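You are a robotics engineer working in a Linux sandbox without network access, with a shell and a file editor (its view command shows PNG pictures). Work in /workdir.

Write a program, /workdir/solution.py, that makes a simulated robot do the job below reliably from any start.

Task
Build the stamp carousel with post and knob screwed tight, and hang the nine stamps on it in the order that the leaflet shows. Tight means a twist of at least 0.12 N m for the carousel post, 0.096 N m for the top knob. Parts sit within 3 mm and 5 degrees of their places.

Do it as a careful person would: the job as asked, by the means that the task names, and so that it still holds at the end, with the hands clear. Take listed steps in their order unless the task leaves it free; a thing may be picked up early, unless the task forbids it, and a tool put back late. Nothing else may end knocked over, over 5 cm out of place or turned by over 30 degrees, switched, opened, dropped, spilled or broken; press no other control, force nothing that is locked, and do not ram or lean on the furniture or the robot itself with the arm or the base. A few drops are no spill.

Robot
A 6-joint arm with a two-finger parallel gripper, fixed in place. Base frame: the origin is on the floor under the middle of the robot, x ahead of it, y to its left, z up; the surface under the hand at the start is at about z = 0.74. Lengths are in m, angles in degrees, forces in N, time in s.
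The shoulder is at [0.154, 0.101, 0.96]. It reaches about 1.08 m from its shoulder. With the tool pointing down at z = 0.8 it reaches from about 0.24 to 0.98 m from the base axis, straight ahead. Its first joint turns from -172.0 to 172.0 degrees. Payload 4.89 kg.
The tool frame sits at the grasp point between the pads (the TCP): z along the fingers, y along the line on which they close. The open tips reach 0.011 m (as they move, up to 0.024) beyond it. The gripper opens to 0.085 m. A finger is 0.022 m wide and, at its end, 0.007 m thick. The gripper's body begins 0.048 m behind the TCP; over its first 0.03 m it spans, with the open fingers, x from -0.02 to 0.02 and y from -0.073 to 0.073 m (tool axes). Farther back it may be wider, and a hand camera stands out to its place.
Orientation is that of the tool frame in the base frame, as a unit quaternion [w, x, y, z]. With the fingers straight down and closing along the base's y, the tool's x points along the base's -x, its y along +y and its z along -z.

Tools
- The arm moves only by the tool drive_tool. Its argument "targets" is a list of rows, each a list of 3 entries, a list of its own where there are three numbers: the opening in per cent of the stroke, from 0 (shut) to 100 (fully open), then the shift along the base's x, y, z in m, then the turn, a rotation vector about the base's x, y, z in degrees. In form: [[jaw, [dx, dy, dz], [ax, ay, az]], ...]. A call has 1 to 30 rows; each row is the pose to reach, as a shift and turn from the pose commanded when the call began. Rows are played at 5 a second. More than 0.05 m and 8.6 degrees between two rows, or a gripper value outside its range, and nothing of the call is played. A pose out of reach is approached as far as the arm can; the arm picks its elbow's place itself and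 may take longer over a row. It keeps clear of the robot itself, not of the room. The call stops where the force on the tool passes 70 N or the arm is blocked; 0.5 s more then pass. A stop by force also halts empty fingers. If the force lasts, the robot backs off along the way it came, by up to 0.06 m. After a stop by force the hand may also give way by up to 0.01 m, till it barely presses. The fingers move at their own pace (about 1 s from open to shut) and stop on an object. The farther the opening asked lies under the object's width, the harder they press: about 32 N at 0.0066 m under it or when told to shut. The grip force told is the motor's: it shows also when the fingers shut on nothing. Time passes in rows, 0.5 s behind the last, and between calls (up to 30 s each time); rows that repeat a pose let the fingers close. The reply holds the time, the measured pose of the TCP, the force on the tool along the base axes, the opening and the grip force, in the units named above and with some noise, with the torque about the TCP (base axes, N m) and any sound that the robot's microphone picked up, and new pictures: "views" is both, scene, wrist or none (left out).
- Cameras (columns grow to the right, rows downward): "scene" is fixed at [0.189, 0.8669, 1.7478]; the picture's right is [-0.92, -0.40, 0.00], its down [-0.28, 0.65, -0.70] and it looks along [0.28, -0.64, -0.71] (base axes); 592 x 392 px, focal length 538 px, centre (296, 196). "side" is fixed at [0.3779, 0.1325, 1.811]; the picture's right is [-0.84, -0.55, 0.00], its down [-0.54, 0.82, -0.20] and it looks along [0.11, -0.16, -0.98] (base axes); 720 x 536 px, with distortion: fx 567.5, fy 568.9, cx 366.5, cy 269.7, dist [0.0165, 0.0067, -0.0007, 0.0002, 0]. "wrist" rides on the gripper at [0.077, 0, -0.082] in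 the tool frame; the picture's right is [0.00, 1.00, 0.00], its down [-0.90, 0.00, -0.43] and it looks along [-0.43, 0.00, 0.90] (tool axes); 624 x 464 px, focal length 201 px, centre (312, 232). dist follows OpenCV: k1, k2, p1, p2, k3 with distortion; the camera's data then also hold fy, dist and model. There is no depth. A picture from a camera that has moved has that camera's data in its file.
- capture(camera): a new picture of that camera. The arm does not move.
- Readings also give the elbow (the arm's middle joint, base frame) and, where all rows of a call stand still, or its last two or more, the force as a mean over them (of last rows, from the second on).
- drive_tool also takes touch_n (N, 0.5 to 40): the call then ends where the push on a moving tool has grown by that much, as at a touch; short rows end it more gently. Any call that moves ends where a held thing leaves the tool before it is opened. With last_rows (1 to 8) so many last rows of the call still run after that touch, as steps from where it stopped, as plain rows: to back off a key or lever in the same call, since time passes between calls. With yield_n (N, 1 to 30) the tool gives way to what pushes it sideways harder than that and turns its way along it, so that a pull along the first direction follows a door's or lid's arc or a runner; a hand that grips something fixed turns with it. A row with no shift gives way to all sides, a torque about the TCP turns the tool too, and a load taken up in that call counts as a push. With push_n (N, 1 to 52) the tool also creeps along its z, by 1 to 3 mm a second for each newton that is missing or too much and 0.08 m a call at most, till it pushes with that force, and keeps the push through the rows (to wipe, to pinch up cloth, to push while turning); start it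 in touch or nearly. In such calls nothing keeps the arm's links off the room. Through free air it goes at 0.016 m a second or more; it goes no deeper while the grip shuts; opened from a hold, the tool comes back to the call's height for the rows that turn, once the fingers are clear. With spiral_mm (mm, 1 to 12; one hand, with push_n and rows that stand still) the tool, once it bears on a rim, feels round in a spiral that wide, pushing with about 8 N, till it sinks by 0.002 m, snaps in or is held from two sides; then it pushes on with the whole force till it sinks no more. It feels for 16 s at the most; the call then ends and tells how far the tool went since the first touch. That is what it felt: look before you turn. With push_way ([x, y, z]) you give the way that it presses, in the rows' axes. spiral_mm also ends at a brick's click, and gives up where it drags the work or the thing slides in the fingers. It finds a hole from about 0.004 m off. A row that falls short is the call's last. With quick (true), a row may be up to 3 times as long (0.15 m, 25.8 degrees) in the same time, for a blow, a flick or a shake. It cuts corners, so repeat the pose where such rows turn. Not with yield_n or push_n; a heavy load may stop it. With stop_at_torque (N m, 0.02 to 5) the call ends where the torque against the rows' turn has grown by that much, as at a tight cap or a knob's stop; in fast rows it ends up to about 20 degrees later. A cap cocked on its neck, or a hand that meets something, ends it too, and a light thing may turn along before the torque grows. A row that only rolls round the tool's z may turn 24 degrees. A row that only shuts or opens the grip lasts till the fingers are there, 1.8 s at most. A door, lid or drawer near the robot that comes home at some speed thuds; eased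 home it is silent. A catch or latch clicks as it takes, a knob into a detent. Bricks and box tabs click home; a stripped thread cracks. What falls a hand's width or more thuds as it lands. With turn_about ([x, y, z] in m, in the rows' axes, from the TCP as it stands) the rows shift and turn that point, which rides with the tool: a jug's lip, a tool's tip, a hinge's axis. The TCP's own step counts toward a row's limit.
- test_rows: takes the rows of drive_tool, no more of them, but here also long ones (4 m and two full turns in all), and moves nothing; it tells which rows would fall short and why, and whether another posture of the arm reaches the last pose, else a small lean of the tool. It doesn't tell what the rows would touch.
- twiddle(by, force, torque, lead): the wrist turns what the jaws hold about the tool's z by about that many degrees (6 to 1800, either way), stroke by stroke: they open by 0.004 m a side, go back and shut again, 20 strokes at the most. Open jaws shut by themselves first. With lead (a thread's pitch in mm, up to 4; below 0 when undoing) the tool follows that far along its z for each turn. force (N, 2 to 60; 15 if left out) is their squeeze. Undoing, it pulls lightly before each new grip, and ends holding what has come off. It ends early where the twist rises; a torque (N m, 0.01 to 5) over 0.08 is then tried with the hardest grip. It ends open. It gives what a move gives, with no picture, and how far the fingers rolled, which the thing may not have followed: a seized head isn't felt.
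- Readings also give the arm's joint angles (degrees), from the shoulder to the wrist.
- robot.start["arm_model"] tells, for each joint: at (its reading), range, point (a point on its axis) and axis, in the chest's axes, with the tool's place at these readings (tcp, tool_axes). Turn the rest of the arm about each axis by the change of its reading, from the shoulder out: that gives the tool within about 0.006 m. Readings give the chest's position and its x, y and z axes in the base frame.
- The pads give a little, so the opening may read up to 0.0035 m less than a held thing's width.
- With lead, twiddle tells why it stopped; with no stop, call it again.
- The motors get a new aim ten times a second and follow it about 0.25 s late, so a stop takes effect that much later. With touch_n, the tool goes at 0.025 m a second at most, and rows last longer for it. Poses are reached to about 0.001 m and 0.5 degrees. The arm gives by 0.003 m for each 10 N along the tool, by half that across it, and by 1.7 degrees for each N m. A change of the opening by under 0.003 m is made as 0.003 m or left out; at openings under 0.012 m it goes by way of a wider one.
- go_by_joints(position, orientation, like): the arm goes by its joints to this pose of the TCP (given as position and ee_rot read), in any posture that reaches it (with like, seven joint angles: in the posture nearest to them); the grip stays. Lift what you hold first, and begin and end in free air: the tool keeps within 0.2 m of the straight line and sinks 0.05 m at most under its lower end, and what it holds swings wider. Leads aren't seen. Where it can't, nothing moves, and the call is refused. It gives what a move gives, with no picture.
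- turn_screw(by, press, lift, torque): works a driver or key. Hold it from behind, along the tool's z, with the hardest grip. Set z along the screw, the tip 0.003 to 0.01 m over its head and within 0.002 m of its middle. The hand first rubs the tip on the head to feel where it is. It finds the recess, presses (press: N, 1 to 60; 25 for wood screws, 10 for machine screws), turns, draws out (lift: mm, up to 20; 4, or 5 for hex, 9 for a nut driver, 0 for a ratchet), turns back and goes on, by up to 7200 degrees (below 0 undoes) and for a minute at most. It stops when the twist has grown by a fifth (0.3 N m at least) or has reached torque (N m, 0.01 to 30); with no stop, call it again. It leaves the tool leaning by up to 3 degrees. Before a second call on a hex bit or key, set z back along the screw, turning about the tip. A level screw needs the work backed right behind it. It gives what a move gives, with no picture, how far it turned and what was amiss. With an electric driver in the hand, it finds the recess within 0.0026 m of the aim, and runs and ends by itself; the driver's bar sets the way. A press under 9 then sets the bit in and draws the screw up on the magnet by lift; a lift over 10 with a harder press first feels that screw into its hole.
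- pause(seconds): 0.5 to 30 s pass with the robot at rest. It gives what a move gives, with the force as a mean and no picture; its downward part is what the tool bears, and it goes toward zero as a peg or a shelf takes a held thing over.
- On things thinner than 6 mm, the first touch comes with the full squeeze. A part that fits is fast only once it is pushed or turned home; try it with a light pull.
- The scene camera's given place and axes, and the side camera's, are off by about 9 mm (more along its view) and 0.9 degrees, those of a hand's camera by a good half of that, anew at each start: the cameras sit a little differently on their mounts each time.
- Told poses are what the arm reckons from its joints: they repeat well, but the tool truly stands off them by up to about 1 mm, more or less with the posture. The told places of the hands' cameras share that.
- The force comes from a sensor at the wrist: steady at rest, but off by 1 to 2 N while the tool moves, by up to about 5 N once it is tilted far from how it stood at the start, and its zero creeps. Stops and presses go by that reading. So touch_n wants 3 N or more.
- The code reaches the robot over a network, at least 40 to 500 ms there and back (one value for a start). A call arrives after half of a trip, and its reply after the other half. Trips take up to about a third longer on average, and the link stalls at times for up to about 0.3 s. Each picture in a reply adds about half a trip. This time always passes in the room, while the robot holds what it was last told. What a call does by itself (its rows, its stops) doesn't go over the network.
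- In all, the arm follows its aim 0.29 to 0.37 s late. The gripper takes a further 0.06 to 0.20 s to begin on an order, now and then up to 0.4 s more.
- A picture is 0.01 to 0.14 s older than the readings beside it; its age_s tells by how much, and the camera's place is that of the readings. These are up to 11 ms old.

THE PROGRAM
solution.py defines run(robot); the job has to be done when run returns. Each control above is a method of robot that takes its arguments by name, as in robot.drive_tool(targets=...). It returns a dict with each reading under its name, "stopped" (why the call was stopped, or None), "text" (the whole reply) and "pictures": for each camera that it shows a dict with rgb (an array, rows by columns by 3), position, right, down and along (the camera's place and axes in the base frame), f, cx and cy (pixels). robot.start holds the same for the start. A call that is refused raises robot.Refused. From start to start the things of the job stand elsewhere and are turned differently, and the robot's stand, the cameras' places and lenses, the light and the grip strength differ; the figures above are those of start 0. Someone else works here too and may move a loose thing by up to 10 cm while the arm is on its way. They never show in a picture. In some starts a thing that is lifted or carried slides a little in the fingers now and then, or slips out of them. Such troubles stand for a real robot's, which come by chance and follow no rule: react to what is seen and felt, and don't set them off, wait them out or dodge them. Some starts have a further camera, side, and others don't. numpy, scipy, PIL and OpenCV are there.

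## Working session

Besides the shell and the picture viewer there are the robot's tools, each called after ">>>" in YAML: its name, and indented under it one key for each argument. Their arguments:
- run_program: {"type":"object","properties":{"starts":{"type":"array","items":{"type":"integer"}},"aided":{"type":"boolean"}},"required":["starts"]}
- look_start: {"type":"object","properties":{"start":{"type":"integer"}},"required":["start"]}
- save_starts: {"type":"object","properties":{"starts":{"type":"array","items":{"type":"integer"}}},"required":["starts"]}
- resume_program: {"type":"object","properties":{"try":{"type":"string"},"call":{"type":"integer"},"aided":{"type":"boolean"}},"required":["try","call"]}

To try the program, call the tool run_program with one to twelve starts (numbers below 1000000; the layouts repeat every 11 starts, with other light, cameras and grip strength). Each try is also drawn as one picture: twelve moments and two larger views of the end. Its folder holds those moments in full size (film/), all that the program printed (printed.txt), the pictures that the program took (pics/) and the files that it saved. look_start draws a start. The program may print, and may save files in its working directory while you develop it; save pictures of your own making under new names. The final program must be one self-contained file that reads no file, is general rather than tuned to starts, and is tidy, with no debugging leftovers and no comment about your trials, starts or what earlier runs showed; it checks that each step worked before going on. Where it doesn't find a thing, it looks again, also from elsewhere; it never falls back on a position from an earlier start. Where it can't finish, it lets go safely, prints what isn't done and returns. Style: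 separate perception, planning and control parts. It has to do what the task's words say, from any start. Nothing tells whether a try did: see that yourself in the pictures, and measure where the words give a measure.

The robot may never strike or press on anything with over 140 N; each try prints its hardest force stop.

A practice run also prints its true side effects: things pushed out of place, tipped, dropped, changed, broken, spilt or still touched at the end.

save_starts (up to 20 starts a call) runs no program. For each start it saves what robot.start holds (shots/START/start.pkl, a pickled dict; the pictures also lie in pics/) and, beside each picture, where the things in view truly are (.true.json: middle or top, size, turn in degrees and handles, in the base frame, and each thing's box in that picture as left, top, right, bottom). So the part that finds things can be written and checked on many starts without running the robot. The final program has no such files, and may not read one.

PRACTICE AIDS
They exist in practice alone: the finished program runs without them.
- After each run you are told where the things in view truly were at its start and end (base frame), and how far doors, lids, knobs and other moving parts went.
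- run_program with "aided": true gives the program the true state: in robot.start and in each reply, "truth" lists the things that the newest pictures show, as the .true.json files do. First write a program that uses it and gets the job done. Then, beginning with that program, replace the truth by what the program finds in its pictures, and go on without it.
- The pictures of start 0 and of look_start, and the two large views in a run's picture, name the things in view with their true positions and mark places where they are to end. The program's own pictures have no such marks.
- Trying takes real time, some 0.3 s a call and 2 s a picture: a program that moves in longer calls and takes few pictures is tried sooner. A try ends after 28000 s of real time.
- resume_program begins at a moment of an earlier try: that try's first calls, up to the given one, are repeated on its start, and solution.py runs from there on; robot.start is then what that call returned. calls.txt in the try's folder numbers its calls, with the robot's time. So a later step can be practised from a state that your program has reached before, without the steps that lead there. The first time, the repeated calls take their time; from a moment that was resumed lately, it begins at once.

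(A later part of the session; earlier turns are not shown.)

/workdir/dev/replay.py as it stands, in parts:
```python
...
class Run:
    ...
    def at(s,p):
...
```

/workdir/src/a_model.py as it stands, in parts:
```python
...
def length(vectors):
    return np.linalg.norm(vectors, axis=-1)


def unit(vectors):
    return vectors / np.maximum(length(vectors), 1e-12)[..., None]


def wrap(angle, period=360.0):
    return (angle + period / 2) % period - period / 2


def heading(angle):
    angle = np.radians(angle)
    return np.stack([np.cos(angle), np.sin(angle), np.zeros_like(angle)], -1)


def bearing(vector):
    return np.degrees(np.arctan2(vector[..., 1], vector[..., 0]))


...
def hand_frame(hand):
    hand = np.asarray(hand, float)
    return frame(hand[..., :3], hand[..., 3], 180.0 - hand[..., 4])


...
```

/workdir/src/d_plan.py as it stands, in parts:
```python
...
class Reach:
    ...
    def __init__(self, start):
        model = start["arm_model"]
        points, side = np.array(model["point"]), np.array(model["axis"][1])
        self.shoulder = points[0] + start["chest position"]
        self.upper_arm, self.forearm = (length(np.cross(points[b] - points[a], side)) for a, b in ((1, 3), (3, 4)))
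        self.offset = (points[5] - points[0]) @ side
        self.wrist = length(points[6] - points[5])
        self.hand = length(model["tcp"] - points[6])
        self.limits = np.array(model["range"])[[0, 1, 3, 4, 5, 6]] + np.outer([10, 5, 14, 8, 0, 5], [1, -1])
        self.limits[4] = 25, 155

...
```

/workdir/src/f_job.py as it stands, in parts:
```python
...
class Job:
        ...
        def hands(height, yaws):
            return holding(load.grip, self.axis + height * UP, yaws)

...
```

```bash
cd /workdir && cat src/f_job.py
```

```text
# ======================================================================================
# The job
# ======================================================================================

# From the leaflet: the stamps of each disc in the order of hanging, each with the number of its
# keyhole, counted anticlockwise from the one that faces the reader.
LOWER_STAMPS = {"blue": 4, "green": 3, "yellow": 2, "orange": 1, "red": 0}
UPPER_STAMPS = {"white": 3, "teal": 2, "purple": 1, "pink": 0}
FIRST_KEYHOLE = 180.0

# Heights over the board in the finished carousel.
STUD_TOP = 30 * MM
POST_SEAT = 22 * MM
POST_TOP = POST_SEAT + POST.height
LARGE_DISC_SEAT = POST_SEAT + 60 * MM
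SPACER_SEAT = LARGE_DISC_SEAT + LARGE_DISC.height
SMALL_DISC_SEAT = SPACER_SEAT + SPACER.height
KNOB_SEAT = SMALL_DISC_SEAT + SMALL_DISC.height + 0.5 * MM
STAMP_HANG = 46.5 * MM

POST_LEAD, POST_THREAD = 1.25, 5 * MM
KNOB_LEAD, KNOB_THREAD = 1.0, 6.5 * MM
TIGHT = 0.25
CLEAR_RADIUS = 0.115
TRIES = 6


class Job:
    """The steps of the leaflet, each checked and tried again where it fails."""

    def __init__(self, robot):
        self.sight = Sight(np.eye(4))
        self.arm = Arm(robot, self.sight)
        self.reach = Reach(robot.start)
        self.foot = Part("foot", FOOT, "black", loose=False)
        self.post = Part("post", POST, "mirror")
        self.large_disc = Part("large disc", LARGE_DISC, "white")
        self.small_disc = Part("small disc", SMALL_DISC, "white")
        self.spacer = Part("spacer", SPACER, "black")
        self.knob = Part("knob", KNOB, "black")
        self.stamps = {colour: Part(f"{colour} stamp", STAMP, colour) for colour in [*LOWER_STAMPS, *UPPER_STAMPS]}
        self.parts = [self.foot, self.large_disc, self.small_disc, *self.stamps.values(), self.spacer, self.knob, self.post]
        self.keyholes = {self.large_disc: LOWER_STAMPS, self.small_disc: UPPER_STAMPS}
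        self.scene = self.planner = self.axis = None
        self.steps = [(self.post, self.mount_post), (self.large_disc, self.mount_large_disc)]
        self.steps += [(self.stamps[colour], self.hang) for colour in LOWER_STAMPS]
        self.steps += [(self.spacer, self.mount_spacer), (self.small_disc, self.mount_small_disc), (self.knob, self.mount_knob)]
        self.steps += [(self.stamps[colour], self.hang) for colour in UPPER_STAMPS]
        self.done = set()

    # ---- Getting to know the place ----

    def find_the_board(self):
        """Goes over the board until it sees all of it. Returns the view and the board."""
        high = TABLE_HEIGHT + 0.32
        view = View(self.arm.reply, self.sight)
        elsewhere = [(0.55, 0.0), (0.5, 0.35), (0.5, -0.35), (0.75, 0.0)]
        for _ in range(8):
            board = find_board(view)
            if board is None and not elsewhere:
                break
            spot = elsewhere.pop(0) if board is None else board[1].mean(0) - (0.03, 0)
            hand = self.arm.hand
            if board is not None and length(hand[:3] - (*spot, high)) < 0.04:
                return view, board
            self.arm.move([shifted(hand, max(high - hand[2], 0) * UP), np.array([*spot, high, 0, 0])], 0.045)
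            view = self.arm.look()
        raise Trouble("the work board was not found")

    def look_from(self, centre, stations):
        """Views from hand poses given about a point, all of them above every part."""
        views = []
        for station in stations:
            hand = shifted(np.array(station, float), centre)
            if self.reach.links(hand[None]) is not None:
                here = self.arm.hand
                self.arm.move([shifted(here, max(centre[2] + 0.23 - here[2], 0) * UP), hand], 0.045)
                views.append(self.arm.look())
        return views

    def look_across(self, place):
        """A view of a place from above, with the camera on another side than now."""
        here = self.arm.hand
        for yaw, back in itertools.product(sorted(here[3] + np.array([-90, 90]), key=abs), (0.0, 0.08, 0.16)):
            views = self.look_from(np.array([*place[:2], self.axis[2]]), [(-back, 0, 0.26, yaw, 0)])
            if views:
                return views
        return []

    def survey(self):
        """Calibrates the camera on board and foot, then finds all parts."""
        overview, (colour, corners) = self.find_the_board()
        self.sight.palette = Palette(colour)
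        bench = Bench(corners, TABLE_HEIGHT + BOARD_THICKNESS)
        self.foot.pose, rating = search([overview], self.foot, [], bench.places(6 * MM, bench.centre, 0.35))
        if rating < Scene.FOUND:
            raise Trouble("the carousel's foot was not found")
        centre = self.foot.pose[:3, 3].copy()
        around = self.look_from(centre, [(0, -0.26, 0.27, 0, 0), (0.04, -0.03, 0.26, 0, 28),
                                         (0, 0.26, 0.27, 0, 0), (-0.03, 0, 0.26, 0, -25)])
        turning = self.look_from(centre, [(0, 0, 0.23, yaw, 0) for yaw in (120, 30, -60, -150)])
        views, edges = [overview, *around, *turning], bench.edges()
        height, support = calibrate(self.sight, views, [self.foot, *edges], bench.height, [6 * MM] * 3 + [0.7] * 3)
        if support < 0.4:
            raise Trouble("the camera could not be calibrated")
        # Turning about the tool's own axis is free of the arm's errors, so it has the last word.
        calibrate(self.sight, turning, [self.foot, *edges], height, [2 * MM, 2 * MM, 1e-6, 0.3, 0.3, 1e-3])
        bench = Bench(corners_of(edges), height)
        bench.survey(views)
        self.axis = self.foot.pose[:3, 3].copy()
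        self.scene, self.planner = Scene(bench, self.parts), Planner(self.reach, bench, self.parts, self.axis)
        self.scene.review(views)
        if self.scene.lost():
            self.look_round()
        if self.post.pose is not None and lean_of(self.post.pose) < 30:
            self.parts.append(Part("peg", PEG, "wood", self.post.pose.copy(), loose=False))

    def look_round(self):
        """Looks over the whole table, and again from other sides while a part is missing."""
        views = []
        for stations in ([(0, -0.25, 0.28, 0, 0), (0, 0.25, 0.28, 0, 0)],
                         [(0.02, 0.12, 0.27, 90, 0), (0.02, -0.12, 0.27, -90, 0)],
                         [(0.05, -0.3, 0.25, -150, 0), (0.05, 0, 0.28, -170, 0), (-0.14, 0, 0.25, 0, 15), (0.05, 0.3, 0.25, 130, 0)]):
            views += self.look_from(self.axis, stations)
            self.scene.review(views)
            if not self.scene.lost():
                return

    # ---- Taking and setting down ----

    def travel(self, goal, opening=None):
        load = self.arm.load
        widest = load.width if load else max(opening or 0, self.arm.opening)
        waypoints = self.planner.route(self.arm.hand, goal, widest, load)
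        if opening is not None:
            self.arm.opening = opening
        self.arm.move(waypoints, 0.03 if load else 0.045)

    def approach(self, part, choose):
        """Brings the hand before a part and looks, until the part is where the grasp expects it.

        choose() gives the grasp for the part's pose as it is then known, and what is to follow.
        """
        views, sure = [], False
        for _ in range(8):
            if part.pose is None:
                self.look_round()
            if part.pose is None:
                raise Trouble("it was not found")
            grasp, sequel = choose()
            hover = drawn_back(grasp.hand, self.axis[2])
            if sure and np.all(np.abs(hover - self.arm.hand) < [0.015, 0.015, 0.015, 16, 6]):
                self.arm.opening = grasp.opening
                self.arm.trim(hover)
                return grasp, sequel
            self.travel(hover, grasp.opening)
            view, believed, missing = self.arm.look(), part.pose, self.scene.lost()
            self.scene.review([view], part.middle, skip=part)
            views = views + [view] if self.scene.shows([view], part) else [view]
            sure = self.scene.follow(part, views)
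            if not sure:
                part.pose = believed if part.pose is None else part.pose
                views = [view, *self.look_across(part.middle)]
                self.scene.follow(part, views)
            if any(other not in missing for other in self.scene.lost()):
                self.look_round()
                sure = False
        raise Trouble("it could not be made out for sure")

    def take(self, grasp):
        arm, load = self.arm, grasp.load
        hover = arm.hand
        if arm.feel(grasp.hand, 5.0, 5 * MM):
            if length(arm.hand[:3] - grasp.hand[:3]) > 3 * MM:
                arm.move([hover], 0.02)
                raise Trouble("the fingers met something on the way")
            arm.move([shifted(arm.hand, 2.5 * MM * UP)])
        grip = centred(invert(arm.tool) @ load.part.pose, grasp.height)
        if not -4.5 * MM < arm.set_opening(0) - load.width < 3 * MM:
            arm.set_opening(grasp.opening)
            arm.move([hover], 0.02)
            raise Trouble("the fingers did not close on it")
        arm.load, load.part.pose = Load(load.part, grip, load.width), None

    def check_grip(self):
        """Looks how the load lies in the fingers now."""
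        load = self.arm.load
        grip, rating = fit_grip(self.arm.look(), load.part, load.grip)
        if rating < 0.6:
            raise Trouble("it does not lie in the fingers as it should")
        load.grip = grip

    def let_go(self):
        """Opens the fingers, draws back and looks at what it left."""
        arm = self.arm
        arm.set_opening((arm.load.width if arm.load else arm.reply["width"] - 8 * MM) + RELEASE)
        arm.move([drawn_back(arm.hand, self.axis[2])], 0.02)
        return arm.look()

    def set_down(self, lean):
        """Sets the load down in the open at that lean."""
        arm, load = self.arm, self.arm.load
        placed = self.planner.set_down(load, arm.hand, lean)
        if placed is None:
            raise Trouble("there is no room to set it down")
        due = hand_frame(placed) @ load.grip
        self.travel(shifted(placed, 0.025 * UP))
        self.check_grip()
        signed_lean = np.copysign(lean, due[:3, 2] @ heading(placed[3]))
        placed = holding(load.grip, due[:3, 3], [placed[3]], signed_lean)[0]
        arm.move([shifted(placed, 0.015 * UP)], 0.02)
        arm.feel(shifted(placed, -8 * MM * UP), 3.5, 2.5 * MM)
        load.part.pose = due
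        self.scene.follow(load.part, [self.let_go()])

    def restage(self, part):
        """Moves a part into the open, and stands it up or brings it nearer to that."""
        grasp, lean = self.approach(part, lambda: self.planner.restaging(part, self.arm.hand))
        self.take(grasp)
        self.set_down(lean)

    def fetch(self, part, pitch=0, then_yaw=0):
        """Takes a part as mounting needs it, standing it up or moving it first where it must."""
        def choose():
            if lean_of(part.pose) < 30:
                for grasp in self.planner.grasps(part, [pitch], [self.arm.hand[3]] * 2 + [then_yaw])[:1]:
                    return grasp, None
            return self.planner.restaging(part, self.arm.hand)

        for _ in range(5):
            grasp, lean = self.approach(part, choose)
            self.take(grasp)
            if lean is None:
                return
            self.set_down(lean)
        raise Trouble("it could not be stood up")

    def clear_away(self, in_the_way):
        """Moves the loose parts that are in the way into the open."""
        for _ in range(len(self.parts)):
            blockers = [part for part in self.parts if part.loose and part.pose is not None and in_the_way(part)]
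            if not blockers:
                return
            self.restage(min(blockers, key=lambda part: length(part.middle - self.arm.hand[:3])))

    # ---- Mounting ----

    def fixed_parts(self):
        return [part for part in self.parts if not part.loose]

    def slip_on(self, entry, seat, tolerance=np.inf):
        """Lowers the load over the stud or rod, whose top is at `entry`, until it rests at `seat`."""
        arm, load, shape = self.arm, self.arm.load, self.arm.load.part.shape

        def hands(height, yaws):
            return holding(load.grip, self.axis + height * UP, yaws)

        def lined_up(near_yaw):
            if not isinstance(shape, Disc):
                return near_yaw
            spin = bearing((hand_frame(hands(0, [near_yaw])[0]) @ load.grip)[:3, 0])
            return near_yaw + wrap(FIRST_KEYHOLE - spin, shape.slot_pitch)

        yaws = np.unique([round(lined_up(yaw), 1) for yaw in YAWS])
        ways = list(zip(hands(entry + 0.018, yaws), hands(seat, yaws)))
        gaps = [self.planner.delivery_gap(way, load, self.fixed_parts()) for way in ways]
        above, _ = best_of(ways, gaps, (np.abs(yaws - arm.hand[3]) + np.abs(yaws)) / 120)
        self.travel(above)
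        self.check_grip()
        yaw = lined_up(above[3])
        start, seated = hands(entry + 0.010, [yaw])[0], hands(seat, [yaw])[0]
        if length(seated[:2] - self.axis[:2]) > tolerance or abs(seated[4] - above[4]) > 1500 * tolerance:
            raise Trouble("it has shifted in the fingers")
        if self.planner.gap([start, seated], load.width, load, self.fixed_parts()) < 0:
            raise Trouble("it has shifted too far in the fingers")
        arm.trim(start)
        for width in (2 * MM, 3 * MM, 4 * MM, None):
            arm.feel(shifted(arm.hand, (seated[2] - 5 * MM - arm.hand[2]) * UP))
            if arm.hand[2] > seated[2] + 1.8 * MM:
                self.check_grip()
            if arm.load_pose[2, 3] < self.axis[2] + seat + 1.8 * MM:
                return
            if width:
                arm.wriggle_down(width)
        raise Trouble("it does not go down")

    def leave_at(self, part, pose):
        """Lets a mounted part go and checks that it sits at that pose."""
        part.pose, part.loose = pose, False
        views = [self.let_go()]
        for last_look in (False, True):
            self.follow_discs(views)
            shift, rating = self.scene.measure(views, part)
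            if rating > 0.8 and length(shift[:2]) < 2.5 * MM and abs(shift[2]) < 3.5 * MM:
                return
            if not last_look:
                views += self.look_across(part.middle)
        part.pose, part.loose = None, True
        raise Trouble("it is not seen in its place")

    def seat(self, height):
        return frame(self.axis + height * UP, FIRST_KEYHOLE)

    def mount_post(self, post):
        if post.loose:
            self.clear_away(lambda part: part is not post and room(part, self.axis[None] + ring(0.03, 0.04)) < 0.02)
            self.fetch(post)
            self.slip_on(STUD_TOP, POST_SEAT + POST_THREAD, tolerance=1.5 * MM)
            if not self.arm.screw_in(POST_LEAD, 0.15):
                raise Trouble("its thread does not catch")
            self.leave_at(post, self.seat(POST_SEAT))
        self.tighten_post()

    def tighten_post(self):
        """The thin rod slips in the fingers, so the last turn is made on the thick sleeve."""
        arm, point, swing = self.arm, self.axis + (POST_SEAT + 0.051) * UP, 30.0

        def on_sleeve(yaw):
            hand = np.array([*point, yaw, 38.0])
            return shifted(hand, -12 * MM * hand_frame(hand)[:3, 2])

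        ways = [[drawn_back(on_sleeve(yaw), self.axis[2]), on_sleeve(yaw), on_sleeve(yaw - swing),
                 drawn_back(on_sleeve(yaw - swing), self.axis[2])] for yaw in YAWS]
        gaps = [self.planner.gap(way, 0.04, near=[self.post]) for way in ways]
        hover, start, _, _ = best_of(ways, gaps, np.abs(YAWS - swing / 2) / 60)
        self.travel(hover, 0.04)
        arm.trim(hover)
        torque = 0.0
        for _ in range(4):
            if arm.feel(start, 5.0, 5 * MM):
                break
            arm.set_opening(0)
            torque = arm.wrench(point, swing, TIGHT)
            arm.set_opening(0.04)
            if torque > 0.7 * TIGHT:
                break
        arm.move([drawn_back(arm.hand, self.axis[2])], 0.02)
        if torque < 0.14:
            raise Trouble("it is not tight")

    def mount_large_disc(self, disc):
        def under_the_disc(part):
            radii = length((apply(part.pose, part.shape.skin) - self.axis)[:, :2])
            return not isinstance(part.shape, Disc) and radii.min() < CLEAR_RADIUS

        self.clear_away(under_the_disc)
        self.fetch(disc, pitch=-32, then_yaw=-90)
        self.slip_on(POST_TOP, LARGE_DISC_SEAT)
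        self.leave_at(disc, self.seat(LARGE_DISC_SEAT))

    def mount_spacer(self, spacer):
        self.fetch(spacer)
        self.slip_on(POST_TOP, SPACER_SEAT)
        self.leave_at(spacer, self.seat(SPACER_SEAT))

    def mount_small_disc(self, disc):
        self.fetch(disc)
        self.slip_on(POST_TOP, SMALL_DISC_SEAT)
        self.leave_at(disc, self.seat(SMALL_DISC_SEAT))

    def mount_knob(self, knob):
        self.fetch(knob)
        self.slip_on(POST_TOP, KNOB_SEAT + KNOB_THREAD, tolerance=2 * MM)
        if not self.arm.screw_in(KNOB_LEAD, TIGHT):
            raise Trouble("its thread does not catch")
        self.leave_at(knob, self.seat(KNOB_SEAT))

    def follow_discs(self, views):
        for disc, plan in self.keyholes.items():
            if not disc.loose:
                self.scene.follow_turn(views, disc, [self.stamps[colour] for colour in plan if not self.stamps[colour].loose])

    def keyhole(self, stamp):
        """Where a stamp's bottom is when it hangs, the way out of its keyhole, and its disc's turn."""
        disc = self.large_disc if stamp.colour in LOWER_STAMPS else self.small_disc
        first = bearing(disc.pose[:3, 0])
        outwards = heading(first + self.keyholes[disc][stamp.colour] * disc.shape.slot_pitch)
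        seat = disc.pose[:3, 3] + disc.shape.slot_radius * outwards + (Disc.PLATE - STAMP_HANG) * UP
        return seat, outwards, wrap(first - FIRST_KEYHOLE)

    def hang(self, stamp):
        """Slides a stamp's neck in through its slot and lowers its head into the keyhole."""
        arm = self.arm
        seat, outwards, turn = self.keyhole(stamp)
        raised = seat + 11.5 * MM * UP
        outside = raised + 0.039 * outwards
        lane = np.linspace(outside, raised, 5)
        facing = bearing(outwards) - 180
        self.clear_away(lambda part: part is not stamp and room(part, lane, STAMP.radius) < 8 * MM)
        self.fetch(stamp, then_yaw=wrap(facing))
        load = arm.load
        yaws = facing + np.add.outer([-360, -180, 0, 180, 360], [-20, -10, 0, 10, 20]).ravel()
        ways = list(zip(*(holding(load.grip, spot, yaws) for spot in (outside, raised, seat))))
        gaps = [self.planner.delivery_gap(way, load, self.fixed_parts()) for way in ways]
        costs = np.abs(wrap(yaws - facing, 180)) / 15 + np.abs(yaws - arm.hand[3]) / 180
        yaw = best_of(yaws, gaps, costs)
        self.travel(holding(load.grip, outside, [yaw])[0])
        self.check_grip()
        before, inside, seated = (holding(load.grip, spot, [yaw])[0] for spot in (outside, raised, seat))
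        if self.planner.gap([before, inside, seated], load.width, load, self.fixed_parts()) < 2 * MM:
            raise Trouble("it has shifted too far in the fingers")
        arm.trim(before)
        if arm.feel(inside, 4.0, 3 * MM) and length(arm.hand[:3] - inside[:3]) > 2 * MM:
            arm.move([before], 0.01)
            raise Trouble("it does not go into its slot")
        arm.feel(shifted(seated, -2 * MM * UP), 3.0, 2 * MM)
        if abs(turn) > 2.0:
            seat = self.turn_back(stamp, seat, turn)
        self.leave_at(stamp, frame(seat))

    def turn_back(self, stamp, seat, turn):
        """Draws a disc that has turned back, by the stamp just hung in it. Returns the stamp's new place."""
        disc = self.large_disc if stamp.colour in LOWER_STAMPS else self.small_disc
        start = self.arm.hand
        for angle in np.linspace(0, -turn, 2 + int(abs(turn) / 8))[1:]:
            if self.arm.feel(shifted(start, apply(about(self.axis, angle), seat[None])[0] - seat), 4.0, 2 * MM):
                break
        reached = seat + self.arm.hand[:3] - start[:3]
        motion = about(self.axis, bearing(reached - self.axis) - bearing(seat - self.axis))
        for part in [disc, *(self.stamps[colour] for colour in self.keyholes[disc] if not self.stamps[colour].loose)]:
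            part.pose = motion @ part.pose
        return apply(motion, seat[None])[0]

    # ---- The whole ----

    def recover(self):
        """Frees the hand and takes stock after a step has failed."""
        for lean in (0, 90, None):
            try:
                if self.arm.load and lean is not None:
                    self.set_down(lean)
                    continue
                if self.arm.load or self.arm.reply["width"] < 0.03:
                    self.arm.set_opening(0.045)
                break
            except Trouble as trouble:
                print(f"While setting down: {trouble}.")
        self.look_round()
        if not self.large_disc.loose:
            self.follow_discs(self.look_from(self.axis, [(-0.02, 0, 0.3, 0, 0)]))

    def attempt(self, part, step):
        for _ in range(TRIES):
            try:
                step(part)
                self.done.add(part)
                return
            except Trouble as trouble:
                print(f"{part.name}: {trouble}.")
                self.recover()

    def build(self):
        for part, step in self.steps:
            self.attempt(part, step)
            if part not in self.done and part.shape is not STAMP:
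                return
        views = self.look_from(self.axis, [(0, 0, 0.3, -90, 0), (0, 0, 0.3, 90, 0)])
        self.follow_discs(views)
        for stamp in self.stamps.values():
            if stamp in self.done and self.scene.shows(views, stamp) is False:
                self.done.remove(stamp)

    def withdraw(self):
        hand = self.arm.hand
        high = shifted(hand, max(TABLE_HEIGHT + 0.32 - hand[2], 0) * UP)
        self.arm.move([high, shifted(high, (-0.12, 0, 0))])


def run(robot):
    job = Job(robot)
    for stage in ((job.survey, job.build), (job.withdraw,)):
        try:
            for action in stage:
                action()
        except Trouble as trouble:
            print(f"Stopped: {trouble}.")
    left = [part.name for part, _ in job.steps if part not in job.done]
    print(f"Not done: {', '.join(left)}." if left else "The carousel is built and all nine stamps hang on it.")
```

```bash
cd /workdir && cat dev/debug.py dev/replay.py dev/a2.py dev/load.py; ls runs | tail -20; du -sh runs; df -h /workdir | tail -1
```

```text
# ---- dev instrumentation ----
import pickle, traceback, time as _time
_LOG=[]; _S={}
_TN={'foot':'carousel foot','post':'carousel post','large disc':'large slotted disc','small disc':'small slotted disc','spacer':'spacer tube','knob':'top knob'}
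_LF=open('log.txt','w')
def _p(*a):
    j=_S.get('job'); print('%6.1f c%d p%d'%(j.arm.reply['t'] if j else 0,_S.get('n',0),_S.get('pic',0)),*a,file=_LF,flush=True)
def _truth(name):
    t=_S.get('truth',{}).get(_TN.get(name,name.split()[0]+' wooden stamp')); return t
def _err(part,pose):
    t=_truth(part.name)
    if pose is None: return 'None'+(f" true {t['centre']} {t['tilt']}" if t else '')
    m=pose[:3,3]+pose[:3,2]*part.shape.height/2
    return f"{m.round(4).tolist()} lean {lean_of(pose):.1f}"+(f" spin {wrap(bearing(pose[:3,0])-180,part.shape.slot_pitch):.1f}" if isinstance(part.shape,Disc) else '')+(f" ERR {((m-t['centre'])*1e3).round(1).tolist()} tilt {t['tilt']} yaw {t['yaw']}" if t else '')
def _wrap(cls,name,after=None,before=None):
    f=cls[name] if isinstance(cls,dict) else getattr(cls,name)
    def g(*a,**k):
        b=before(*a,**k) if before else None
        t0=_time.process_time(); r=f(*a,**k); dt=_time.process_time()-t0
        if after: after(r,*a,**k)
        if dt>4 and name in('route','restaging','grasps','find'): _p('slow',name,round(dt,1))
        return r
    if isinstance(cls,dict): cls[name]=g
    else: setattr(cls,name,g)
_call0=Arm._call
def _call(self,control,**k):
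    old=self.reply; held=self.load.part.name if self.load else None
    try: return _call0(self,control,**k)
    finally:
        r=self.reply; _S['n']=_S.get('n',0)+1
        if r is not old:
            if r.get('pictures'):
                _S['pic']=_S.get('pic',0)+1
                _S['truth']={t['name']:t for t in r.get('truth',[])}
                q={a:b for a,b in r.items() if a not in('pictures','text')}; q['pictures']={'wrist':{a:b for a,b in r['pictures']['wrist'].items() if a!='rgb'}}
                j=_S['job']; _LOG.append((q,[(p.name,None if p.pose is None else p.pose.copy(),p.loose) for p in j.parts],self.load and (self.load.part.name,self.load.grip.copy())))
            extra=[l for l in r['text'].split('\n') if any(w in l for w in('sound','thud','click','crack','heard'))]
            if r['stopped'] or control=='twiddle' or extra or 'spiral_mm' in k: _p('  ',control,held,r['position'],r['ft_force'],r['width'],(r['stopped'] or '')[:60],r.get('fingers rolled',''),extra,r['text'].split('\n')[-1][:200] if 'spiral_mm' in k else '')
Arm._call=_call
_wrap(globals(),'search',lambda r,v,part,o,pl:_S.update(best='%.2f'%r[1]))
_wrap(Scene,'find',lambda r,s,part,v,*a:(r is not None or not a) and _p(' find',part.name,len(v),_S['best'],_err(part,r)))
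def _grip(r,v,part,e):
    d=r[0]; th=lambda g:np.degrees(np.arctan2(g[0,2],g[2,2])); h=part.shape.grips[0,0]; pt=lambda g:g[:3,3]+h*g[:3,2]
    _p(' grip',part.name,'%.2f'%r[1],'d',((pt(d)-pt(e))*1e3).round(1).tolist(),'th %.1f'%wrap(th(d)-th(e)),'w',v.opening,_err(part,v.tool@d))
_wrap(globals(),'fit_grip',_grip)
_wrap(globals(),'calibrate',lambda r,s,*a:_p('calibrate',np.round(r,4),(s.mount[:3,3]*1e3).round(2),Rotation.from_matrix(s.mount[:3,:3]).as_rotvec(degrees=True).round(2),_err(a[1][0],a[1][0].pose)))
_wrap(Scene,'measure',lambda r,s,v,part:_p(' measure',part.name,'%.2f'%r[1],(r[0]*1e3).round(1).tolist(),_err(part,part.pose)))
_wrap(Scene,'follow',lambda r,s,part,v:_p(' follow',part.name,len(v),r,_S.get('best'),_err(part,part.pose)))
_wrap(Scene,'follow_turn',lambda r,s,v,d,st:_p(' turn',d.name,len(st),'%.1f'%wrap(bearing(d.pose[:3,0])-180),_truth(d.name) and 'true %.0f'%wrap(_truth(d.name)['yaw']+90,d.shape.slot_pitch)))
_wrap(Job,'take',lambda r,s,g:_p(' took',g.load.part.name,g.hand.round(3).tolist(),'off',((s.arm.hand-g.hand)[:3]*1e3).round(1).tolist(),s.arm.reply['width'],s.arm.reply['ft_force']))
_wrap(Job,'set_down',before=lambda s,lean:_p(' set_down',s.arm.load.part.name,lean))
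_wrap(Job,'attempt',before=lambda s,part,step:_p('==',part.name))
_wrap(Job,'recover',before=lambda s:_p('RECOVER',traceback.format_exc().strip().split('\n')[-1],[f.name for f in traceback.extract_tb(__import__('sys').exc_info()[2]) if f.name!='g'][1:]))
_wrap(Job,'look_round',before=lambda s:_p('LOOK_ROUND',[p.name for p in s.scene.lost()]))
_wrap(Job,'slip_on',lambda r,s,e,seat,**k:_p(' seated',((s.arm.load_pose[:3,3]-s.axis-seat*UP)*1e3).round(1).tolist(),s.arm.hand.round(3).tolist()))
_wrap(Arm,'wrench',lambda r,s,*a:_p(' wrench %.3f'%r,s.hand.round(3).tolist()))
for _n in('route','restaging','grasps'): _wrap(Planner,_n)
_wrap(Job,'__init__',lambda r,s,robot:_S.update(job=s))
_run0=run
def run(robot):
    try: _run0(robot)
    except Exception:
        _p(traceback.format_exc()); print(traceback.format_exc()[-700:])
    finally:
        j=_S['job']; _p('END')
        pickle.dump((_LOG,j.sight.mount,j.sight.palette and j.sight.palette.board_colour,j.scene and j.scene.bench.__dict__,{k:v for k,v in robot.start.items() if k!='pictures'}),open('log.pkl','wb'))
exec(open('/workdir/dev/load.py').read())
import os,json
class Run:
    def __init__(s,name):
        s.dir=glob.glob(f'/workdir/runs/{name}*')[0] if not os.path.isdir(f'/workdir/runs/{name}') else f'/workdir/runs/{name}'
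        s.log,mount,col,bench,s.start=pickle.load(open(s.dir+'/log.pkl','rb'))
        s.files=sorted(f for f in glob.glob(s.dir+'/pics/*wrist*') if f.endswith(('.png','.jpg')))
        s.files=s.files[len(s.files)-len(s.log):]
        class R: start=s.start; Refused=Exception
        j=s.job=Job(R); j.sight.mount=mount; j.sight.palette=Palette(col)
        if bench:
            b=Bench.__new__(Bench); b.__dict__.update(bench); s.bench=b
            s.at(len(s.log)); j.axis=j.foot.pose[:3,3].copy()
            j.scene=Scene(b,j.parts); j.planner=Planner(j.reach,b,j.parts,j.axis)
        s.P={p.name.replace(' stamp',''):p for p in j.parts}
    def view(s,p):
        q=dict(s.log[p-1][0]); q['pictures']={'wrist':dict(q['pictures']['wrist'],rgb=np.array(Image.open(s.files[p-1]).convert('RGB')))}
        return View(q,s.job.sight)
    def truth(s,p): return {t['name']:t for t in s.log[p-1][0].get('truth',[])}
    def at(s,p):
        j=s.job; q,parts,load=s.log[p-1]; j.arm.reply=q
        for name,pose,loose in parts:
            if name not in [x.name for x in j.parts]: j.parts.append(Part('peg',PEG,'wood'))
            x=[x for x in j.parts if x.name==name][0]; x.pose=None if pose is None else pose.copy(); x.loose=loose
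        j.arm.load=None
        if load:
            x=[x for x in j.parts if x.name==load[0]][0]; j.arm.load=Load(x,load[1].copy(),x.shape.grips[0,2])
        return j
    def err(s,p,part,pose):
        t=s.truth(p).get(tname(part.name))
        if pose is None: return 'None'
        m=pose[:3,3]+pose[:3,2]*part.shape.height/2
        return f"{m.round(4).tolist()} lean {lean_of(pose):.0f}"+(f" ERR {((m-t['centre'])*1e3).round(1).tolist()} tilt {t['tilt']}" if t else '')
exec(open('/workdir/dev/replay.py').read())
# usage: run:pic[:part] ...
ims=[]
for a in sys.argv[1:]:
    n,p,*w=a.split(':'); p=int(p); r=Run(n); j=r.at(p); v=r.view(p)
    ps=[q for q in j.parts if q.pose is not None]
    if j.arm.load: ps.append(replace(j.arm.load.part,pose=v.tool@j.arm.load.grip))
    if w:
        t=r.truth(p)[tname(r.P[w[0]].name)]; c=v.project(np.array(t['centre'])).astype(int); h=int(w[1]) if len(w)>1 else 52
        c=np.clip(c,[h,h],[624-h,464-h]); ims.append(draw(v,ps if len(w)<3 else [],208//h,(c[0]-h,c[1]-h,c[0]+h,c[1]+h)))
    else: ims.append(draw(v,ps,1))
sheet(ims,3 if ims[0].shape[1]<500 else 2)
import sys,pickle,time,glob; sys.path.insert(0,'/workdir/dev')
from PIL import Image
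for f in sorted(glob.glob('/workdir/src/[a-z]_*.py')): exec(compile(open(f).read(),f,'exec'))
def draw(v,ps,sc=4,crop=None):
    im=cv2.resize(v.image.clip(0,255).astype('u1'),None,fx=sc,fy=sc,interpolation=cv2.INTER_CUBIC)
    for p in ps:
        pts,px,n=visible_outline(v,p.shape,p.pose,v.cover([q for q in ps if q is not p]))
        for q in px: cv2.circle(im,tuple(np.round((q+0.5)*sc-0.5).astype(int).tolist()),1 if sc>2 else 0,(255,0,255),-1)
    if crop: im=im[crop[1]*sc:crop[3]*sc,crop[0]*sc:crop[2]*sc]
    return im
def sheet(ims,cols,out='/workdir/viz/a.png'):
    h=max(i.shape[0] for i in ims); w=max(i.shape[1] for i in ims)
    ims=[np.pad(i,((0,h-i.shape[0]),(0,w-i.shape[1]),(0,0))) for i in ims]
    while len(ims)%cols: ims.append(np.zeros_like(ims[0]))
    Image.fromarray(np.vstack([np.hstack(ims[k:k+cols]) for k in range(0,len(ims),cols)])).save(out)
TN={'foot':'carousel foot','post':'carousel post','large disc':'large slotted disc','small disc':'small slotted disc','spacer':'spacer tube','knob':'top knob'}
def tname(n): return TN.get(n,n.split()[0]+' wooden stamp')
009_start5
009_start6
009_start7
009_start8
009_start9
010_start0
011_start0
012_start0
013_start22
013_start23
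013_start24
013_start25
013_start26
013_start27
013_start28
013_start29
013_start30
013_start31
013_start32
014_start31
913M	runs
/dev/vda        252G  2.5G   79G   3% /
```

```bash
cd /workdir && cat > dev/a4.py <<'EOF'
exec(open('/workdir/dev/replay.py').read())
r=Run('013_start31')
m=r.start['arm_model']
print({k:np.round(v,4).tolist() if not isinstance(v,str) else v for k,v in m.items()})
R=r.job.reach
print(R.limits,R.upper_arm,R.forearm,R.offset,R.wrist,R.hand,R.shoulder)
src=open('/workdir/src/d_plan.py').read()
import types
def joints(self,hands):
    frames = hand_frame(hands)
    across, along = frames[:, :3, 0], frames[:, :3, 2]
    outer = frames[:, :3, 3] - self.hand * along - self.shoulder
    swing = bearing(outer) - np.degrees(np.arcsin(np.minimum(self.offset / length(outer[:, :2]), 1)))
    ahead, side = heading(swing), heading(swing + 90)
    back = unit(np.cross(side, along))
    inner = outer + self.wrist * back
    out, high = (inner * ahead).sum(1), inner[:, 2]
    c=(out ** 2 + high ** 2 - self.upper_arm ** 2 - self.forearm ** 2)/ (2 * self.upper_arm * self.forearm)
    bend = np.arccos(np.clip(c, -1, 1))
    lift = np.arctan2(out, high) - np.arctan2(self.forearm * np.sin(bend), self.upper_arm + self.forearm * np.cos(bend))
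    nod = lift + bend + np.arctan2((along * ahead).sum(1), -along[:, 2])
    roll = np.degrees(np.arctan2((np.cross(back, across) * along).sum(1), (back * across).sum(1)))
    roll = swing - hands[:, 3] + wrap(roll - swing + hands[:, 3])
    return np.stack([swing, *np.degrees([lift, bend, nod, np.arccos((side * along).sum(1))]), roll,c], 1)
for p in range(1,len(r.log)+1):
    j=r.at(p); h=j.arm.hand
    print(p,h.round(3),joints(R,h[None])[0].round(1),j.arm.reply['joint angles'])
EOF
python3 dev/a4.py | cut -c1-220 | head -60; tail -30 runs/013_start31/log.txt | cut -c1-200
```

```text
  38.4 c18 p9  find teal stamp 9 1.71 [0.589, 0.0921, 0.7805] lean 0.0 ERR [1.0, -0.9, 0.5] tilt 0 yaw 83.0
  38.4 c18 p9  find purple stamp 9 1.82 [0.6904, -0.244, 0.7805] lean 0.0 ERR [0.4, -1.0, 0.5] tilt 0 yaw -85.0
  38.4 c18 p9  find pink stamp 9 1.77 [0.6128, 0.141, 0.7805] lean 0.0 ERR [0.8, -1.0, 0.5] tilt 0 yaw 169.0
  38.4 c18 p9  find spacer 9 1.75 [0.863, 0.0409, 0.781] lean 0.0 ERR [1.0, -1.1, -0.0] tilt 0 yaw -90.0
  38.4 c18 p9  find knob 9 1.86 [0.8893, -0.3852, 0.759] lean 0.0 ERR [0.3, -1.2, -0.0] tilt 0 yaw 106.0
  38.4 c18 p9  find post 9 1.55 [0.8425, -0.1642, 0.835] lean 0.0 ERR [0.5, -1.2, -0.0] tilt 0 yaw -90.0
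  38.4 c18 p9 slow find 4.9
  38.4 c18 p9 LOOK_ROUND ['white stamp']
  79.3 c23 p11  find white stamp 2 1.56 [0.6704, 0.345, 0.7529] lean 92.4 ERR [0.4, -0.0, -0.1] tilt 91 yaw 3.0
  79.3 c23 p11 == post
  85.1 c25 p12  follow post 1 True 1.68 [0.8422, -0.1641, 0.835] lean 0.0 ERR [0.2, -1.1, -0.0] tilt 0 yaw -90.0
  96.6 c30 p12  took post [0.842, -0.164, 0.898, 0.0, 0.0] off [0.1, -0.1, -0.3] 0.01 [-0.2, -0.2, -0.7]
 102.0 c32 p13  grip post 1.59 d [-0.3, -0.7, 1.6] th -0.2 w 0.01 [0.7482, -0.0499, 0.8813] lean 0.6 ERR [1.2, -0.9, -1.7] tilt 0 yaw -90.0
 105.4 c34 p13    drive_tool post [0.7476, -0.0486, 0.9249] [-0.5, 0.1, -0.4] 0.01 stopped in row 6: the force on the tool changed by as much a  [] 
 105.4 c34 p13  seated [0.3, -0.1, -1.4] [0.748, -0.049, 0.925, 0.0, -0.458]
 170.1 c35 p13    twiddle None [0.747, -0.0487, 0.9221] [0.3, 0.1, -1.1] 0.0156  1070.0 [] 
 217.6 c36 p13    twiddle None [0.7468, -0.0485, 0.9217] [0.3, -0.1, -1.5] 0.016 the twist at the wrist rose to the torque asked for 387.0 [] 
 222.4 c39 p14  measure post 1.49 [0.1, -0.0, -0.9] [0.7474, -0.0491, 0.857] lean 0.0 ERR [0.4, -1.1, -0.0] tilt 0 yaw -78.0
 248.1 c51 p14    drive_tool None [0.7397, -0.0489, 0.8282] [1.7, 0.1, -0.5] 0.022 stopped in row 15: the torque grew by the amount asked; the   [] 
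 253.7 c56 p14  wrench 0.182 [0.74, -0.049, 0.828, 2.429, 38.066]
 257.4 c58 p14 == large disc
 261.8 c60 p15  follow red stamp 1 True 1.62 [0.6325, -0.0852, 0.7805] lean 0.0 ERR [0.5, -1.2, 0.5] tilt 0 yaw -39.0
 272.6 c65 p15  took red stamp [0.633, -0.085, 0.819, 0.0, 0.0] off [-0.3, -0.1, 0.4] 0.0248 [0.3, -0.4, -0.2]
 272.6 c65 p15  set_down red stamp 0
 277.2 c67 p16  grip red stamp 1.88 d [1.0, 0.2, -0.6] th -0.5 w 0.0248 [0.6018, -0.1338, 0.8061] lean 0.4 ERR [-0.2, -0.8, 0.1] tilt 0 yaw -39.0
 281.0 c69 p16    drive_tool red stamp [0.6036, -0.1346, 0.8192] [0.3, 0.5, 0.2] 0.0248 stopped in row 8: the force on the tool changed by as much a  [] 
 285.9 c72 p17  follow red stamp 1 True 1.70 [0.603, -0.1342, 0.7805] lean 0.0 ERR [-0.0, -0.2, 0.5] tilt 0 yaw -39.0
 290.1 c73 p17 RECOVER <run_path>.Trouble: the hand did not get to its goal: ['mount_large_disc', 'fetch', 'approach', 'travel', 'move']
 290.1 c73 p17 LOOK_ROUND []
 292.1 c75 p17 ENDTraceback (most recent call last):
  File "/workdir/dev/a4.py", line 4, in <module>
    print({k:np.round(v,4).tolist() if not isinstance(v,str) else v for k,v in m.items()})
             ~~~~~~~~^^^^^
    return _wrapfunc(a, 'round', decimals=decimals, out=out)
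    return _wrapit(obj, method, *args, **kwds)
    result = getattr(arr, method)(*args, **kwds)
numpy._core._exceptions._UFuncOutputCastingError: Cannot cast ufunc 'multiply' output from dtype('float64') to dtype('bool') with casting rule 'same_kind'
```

```bash
cd /workdir && sed -i "s/^print({k:np.round.*/print(m)/" dev/a4.py && python3 dev/a4.py | cut -c1-1200 | head -40; cat dev/x1.py; cat runs/014_start31/printed.txt | cut -c1-600
```

```text
{'at': [-38.04, 4.59, 0.0, 97.0, 101.62, 90.04, -38.02], 'range': [[-170.0, 170.0], [-95.0, 112.0], [0.0, 0.0], [2.0, 164.0], [-66.0, 273.0], [-170.0, 170.0], [-175.0, 175.0]], 'point': [[0.06, 0.0, 0.0], [0.145, 0.1087, 0.0], [0.145, 0.1087, 0.0], [0.0911, -0.0154, 0.4236], [0.3935, -0.2521, 0.3449], [0.4718, -0.152, 0.3449], [0.5506, -0.2137, 0.245]], 'axis': [[0.0, 0.0, 1.0], [0.6162, 0.7876, 0.0], [0.0, 0.0, 0.0], [0.6162, 0.7876, 0.0], [-0.6162, -0.7876, 0.0], [-0.7876, 0.6162, -0.0007], [0.0001, -0.0009, -1.0]], 'slides': [False, False, False, False, False, False, False], 'tcp': [0.5506, -0.2139, 0.1029], 'tool_axes': [[-1.0, 0.0004, -0.0001], [0.0004, 1.0, -0.0009], [0.0001, -0.0009, -1.0]]}
[[-160.  160.]
 [ -90.  107.]
 [  16.  150.]
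 [ -58.  265.]
 [  25.  155.]
 [-170.  170.]] 0.42496722729104697 0.3920061504515285 0.13403595999999998 0.1414084155911521 0.14210014074588384 [0.06 0.   0.96]
1 [ 0.698 -0.018  1.06  -0.     0.   ] [-1.370e+01  1.740e+01  9.730e+01  1.147e+02  9.000e+01 -1.370e+01
 -1.000e-01] [-13.7, 18.8, 0.0, 80.1, 98.9, 90.0, -13.6]
2 [ 0.741 -0.303  1.016  0.     0.   ] [-34.4  33.2  80.4 113.6  90.  -34.4   0.2] [-34.4, 35.1, 0.0, 62.1, 97.1, 89.9, -34.4]
3 [ 0.781 -0.073  1.006  0.139 28.017] [-18.1  31.4  99.3 157.4  81.6 -16.2  -0.2] [-19.5, 22.0, 0.0, 95.2, 143.8, 80.8, -17.4]
4 [ 0.741  0.216  1.016  0.    -0.   ] [6.800e+00 2.930e+01 8.670e+01 1.161e+02 9.000e+01 6.800e+00 1.000e-01] [6.9, 30.6, 0.0, 69.5, 100.0, 90.2, 6.9]
5 [  0.712  -0.043   1.006  -0.137 -25.07 ] [-14.3  28.9  81.9  86.3  96.  -12.9   0.1] [-13.5, 38.0, 0.0, 56.2, 69.7, 95.6, -12.2]
6 [ 7.41000e-01 -4.30000e-02  9.76000e-01  1.19999e+02 -9.90000e-02] [-1.500e+01  2.820e+01  9.540e+01  1.237e+02  9.010e+01 -1.349e+02
 -1.000e-01] [-14.9, 27.4, 0.0, 80.5, 108.0, 90.1, -134.9]
7 [ 0.742 -0.043  0.976 30.018 -0.   ] [-1.490e+01  2.830e+01  9.520e+01  1.235e+02  9.000e+01 -4.490e+01
 -1.000e-01] [-14.9, 27.5, 0.0, 80.2, 107.7, 90.0, -44.9]
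8 [ 7.4200e-01 -4.3000e-02  9.7600e-01 -5.9902e+01  5.7000e-02] [-1.490e+01  2.830e+01  9.520e+01  1.235e+02  9.000e+01  4.500e+01
 -1.000e-01] [-14.9, 27.5, 0.0, 80.1, 107.6, 90.1, 45.0]
9 [ 7.41000e-01 -4.40000e-02  9.76000e-01 -1.50204e+02  3.62000e-01] [-1.490e+01  2.820e+01  9.510e+01  1.231e+02  9.030e+01  1.353e+02
 -1.000e-01] [-14.9, 27.5, 0.0, 80.1, 107.4, 90.2, 135.3]
10 [ 0.747 -0.299  1.026  0.    -0.115] [-33.8  33.2  78.9 112.   90.1 -33.8   0.2] [-33.8, 35.6, 0.0, 59.9, 95.5, 90.2, -33.8]
11 [ 0.748  0.201  1.026  0.    -0.115] [5.500e+00 2.900e+01 8.560e+01 1.145e+02 9.000e+01 5.500e+00 1.000e-01] [5.6, 30.7, 0.0, 67.8, 98.3, 90.2, 5.5]
12 [ 0.843 -0.164  0.973  0.     0.229] [-21.5  42.7  71.1 114.   89.9 -21.5   0.3] [-21.5, 44.6, 0.0, 52.4, 97.2, 89.8, -21.6]
13 [ 0.747 -0.049  0.946  0.     0.229] [-1.530e+01  3.130e+01  9.570e+01  1.272e+02  8.990e+01 -1.530e+01
 -1.000e-01] [-15.4, 29.6, 0.0, 81.7, 111.5, 89.9, -15.4]
14 [  0.747  -0.049   0.997 -22.845  -0.584] [-15.3  27.5  92.5 119.5  89.9   7.5  -0. ] [-15.3, 27.8, 0.0, 76.4, 103.6, 89.9, 7.5]
15 [ 0.632 -0.086  0.894 -0.229 -0.115] [-21.9  25.  116.9 141.8  90.  -21.7  -0.5] [-21.9, 19.5, 0.0, 105.4, 124.7, 90.0, -21.7]
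16 [ 0.602 -0.134  0.844  0.114  0.229] [-27.8  29.7 121.3 151.2  89.9 -27.9  -0.5] [-27.7, 21.6, 0.0, 111.7, 133.6, 90.1, -27.8]
17 [ 0.603 -0.134  0.894  0.114 -0.114] [-27.7  23.2 120.  143.1  90.1 -27.8  -0.5] [-27.8, 17.2, 0.0, 108.6, 125.6, 90.0, -27.9]
def run(robot):
    job=Job(robot); a=job.arm
    print(robot.start['text'][:900]); print(a.hand.round(4))
    print(job.reach.links(a.hand[None]))
    for sh in ([0,0,0.04],[-0.04,0,0],[0.04,0,0],[0,0,-0.04]):
        print(sh,robot.test_rows(targets=[[50,sh,[0,0,0]]])['text'][:400])
    r=robot.drive_tool(targets=[[50,[0,0,0.02],[0,0,0]],[50,[0,0,0.04],[0,0,0]]]); print(r['text'][:700])
t: 290.1
position: [0.8216, 0.1556, 0.8618]
ee_rot: [-0.256, -0.12, 0.959, -0.035]
ft_force: [-0.7, 1.3, -1.4]
wrist_torque: [-0.17, 0.01, 0.08]
width: 0.0492
grasp_force: 0.0
joint angles: [3.4, 77.2, 0.0, 3.1, 50.9, 95.7, -9.3]
elbow: [0.4732, 0.0321, 1.0549]
out of reach, approached as far as the arm can: row 12 (row 12: joint 3 at its end (1 is at the shoulder); short by 0.023 m and 2.0 degrees)
joints allow a turn about the tool's z of: [180.0, -160.0]
chest position: [-0.0, 0.0, 0.96]
chest axes: [[1.0, 0.0, 0.0], [0.0, 1.0, 0.0], [0.0, 0.0, 1.0]]
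[  0.8216   0.1556   0.8618  14.3518 -29.934 ]
[[[0.89029534 0.1731764  0.9849441 ]
  [0.76725799 0.16739827 1.05440461]
  [0.77354572 0.03350987 1.05440461]
  [0.66451421 0.02838948 1.09817795]]]
[0, 0, 0.04] would fall short: row 1 (row 1: joint 3 at its end (1 is at the shoulder); short by 0.021 m and 0.0 degrees; no clear posture reaches the last pose from here; it does with the tool turned by [4.0, -15.0, 0.0] degrees about the base axes)
[-0.04, 0, 0] every row is in reach
[0.04, 0, 0] would fall short: row 1 (row 1: joint 3 at its end (1 is at the shoulder); short by 0.039 m and 0.0 degrees; no clear posture reaches the last pose from here; it does with the tool turned by [7.0, -29.0, 0.0] degrees about the base axes)
[0, 0, -0.04] every row is in reach
t: 291.9
position: [0.8188, 0.1551, 0.8811]
ee_rot: [-0.253, -0.12, 0.959, -0.032]
ft_force: [-0.8, 1.8, -0.7]
wrist_torque: [-0.22, -0.05, 0.11]
width: 0.0432
grasp_force: 0.0
joint angles: [3.3, 75.9, 0.0, 2.7, 49.5, 95.5, -9.5]
elbow: [0.471, 0.031, 1.0631]
out of reach, approached as far as the arm can: row 2 (row 2: joint 3 at its end (1 is at the shoulder); short by 0.021 m and 0.0 degrees)
joints allow a turn about the tool's z of: [180.0, -160.0]
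chest position: [-0.0, 0.0, 0.96]
chest axes: [[1.0, 0.0, 0.0], [0.0, 1.0, 0.0], [0.0, 0.0, 1.0]]
```

```bash
cd /workdir && python3 - <<'EOF'
p='src/d_plan.py'; s=open(p).read()
s=s.replace("""        self.wrist = length(points[6] - points[5])
        self.hand = length(model["tcp"] - points[6])
""","""        self.wrist = length(np.cross(points[6] - points[5], model["axis"][6]))
        self.hand = (model["tcp"] - points[5]) @ model["axis"][6]
""")
open(p,'w').write(s)
EOF
sed -i 's/^print(m)/np.set_printoptions(suppress=True)/' dev/a4.py; python3 dev/a4.py | cut -c1-200 | tail -22
```

```text
 [ -90.  107.]
 [  16.  150.]
 [ -58.  265.]
 [  25.  155.]
 [-170.  170.]] 0.42496722729104697 0.3920061504515285 0.13403595999999998 0.1000183636047436 0.24206359 [0.06 0.   0.96]
1 [ 0.698 -0.018  1.06  -0.     0.   ] [-13.7  18.8  80.1  98.9  90.  -13.7   0.2] [-13.7, 18.8, 0.0, 80.1, 98.9, 90.0, -13.6]
2 [ 0.741 -0.303  1.016  0.     0.   ] [-34.4  35.1  62.1  97.2  90.  -34.4   0.5] [-34.4, 35.1, 0.0, 62.1, 97.1, 89.9, -34.4]
3 [ 0.781 -0.073  1.006  0.139 28.017] [-19.5  22.   95.2 143.8  80.9 -17.5  -0.1] [-19.5, 22.0, 0.0, 95.2, 143.8, 80.8, -17.4]
4 [ 0.741  0.216  1.016  0.    -0.   ] [  6.8  30.5  69.5 100.   90.    6.8   0.3] [6.9, 30.6, 0.0, 69.5, 100.0, 90.2, 6.9]
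5 [  0.712  -0.043   1.006  -0.137 -25.07 ] [-13.5  38.   56.1  69.6  95.6 -12.2   0.6] [-13.5, 38.0, 0.0, 56.2, 69.7, 95.6, -12.2]
6 [  0.741  -0.043   0.976 119.999  -0.099] [ -14.9   27.4   80.4  107.9   90.1 -134.9    0.2] [-14.9, 27.4, 0.0, 80.5, 108.0, 90.1, -134.9]
7 [ 0.742 -0.043  0.976 30.018 -0.   ] [-14.9  27.5  80.2 107.7  90.  -44.9   0.2] [-14.9, 27.5, 0.0, 80.2, 107.7, 90.0, -44.9]
8 [  0.742  -0.043   0.976 -59.902   0.057] [-14.9  27.5  80.2 107.7  90.   45.    0.2] [-14.9, 27.5, 0.0, 80.1, 107.6, 90.1, 45.0]
9 [   0.741   -0.044    0.976 -150.204    0.362] [-14.9  27.6  79.9 107.3  90.3 135.3   0.2] [-14.9, 27.5, 0.0, 80.1, 107.4, 90.2, 135.3]
10 [ 0.747 -0.299  1.026  0.    -0.115] [-33.8  35.6  59.9  95.4  90.1 -33.8   0.5] [-33.8, 35.6, 0.0, 59.9, 95.5, 90.2, -33.8]
11 [ 0.748  0.201  1.026  0.    -0.115] [ 5.5 30.6 67.8 98.3 90.   5.5  0.4] [5.6, 30.7, 0.0, 67.8, 98.3, 90.2, 5.5]
12 [ 0.843 -0.164  0.973  0.     0.229] [-21.5  44.6  52.4  97.3  89.9 -21.5   0.6] [-21.5, 44.6, 0.0, 52.4, 97.2, 89.8, -21.6]
13 [ 0.747 -0.049  0.946  0.     0.229] [-15.3  29.5  81.8 111.5  89.9 -15.3   0.1] [-15.4, 29.6, 0.0, 81.7, 111.5, 89.9, -15.4]
14 [  0.747  -0.049   0.997 -22.845  -0.584] [-15.3  27.8  76.4 103.6  89.9   7.5   0.2] [-15.3, 27.8, 0.0, 76.4, 103.6, 89.9, 7.5]
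15 [ 0.632 -0.086  0.894 -0.229 -0.115] [-21.9  19.4 105.4 124.8  90.  -21.7  -0.3] [-21.9, 19.5, 0.0, 105.4, 124.7, 90.0, -21.7]
16 [ 0.602 -0.134  0.844  0.114  0.229] [-27.8  21.6 111.7 133.5  89.9 -27.9  -0.4] [-27.7, 21.6, 0.0, 111.7, 133.6, 90.1, -27.8]
17 [ 0.603 -0.134  0.894  0.114 -0.114] [-27.7  17.2 108.6 125.7  90.1 -27.8  -0.3] [-27.8, 17.2, 0.0, 108.6, 125.6, 90.0, -27.9]
```

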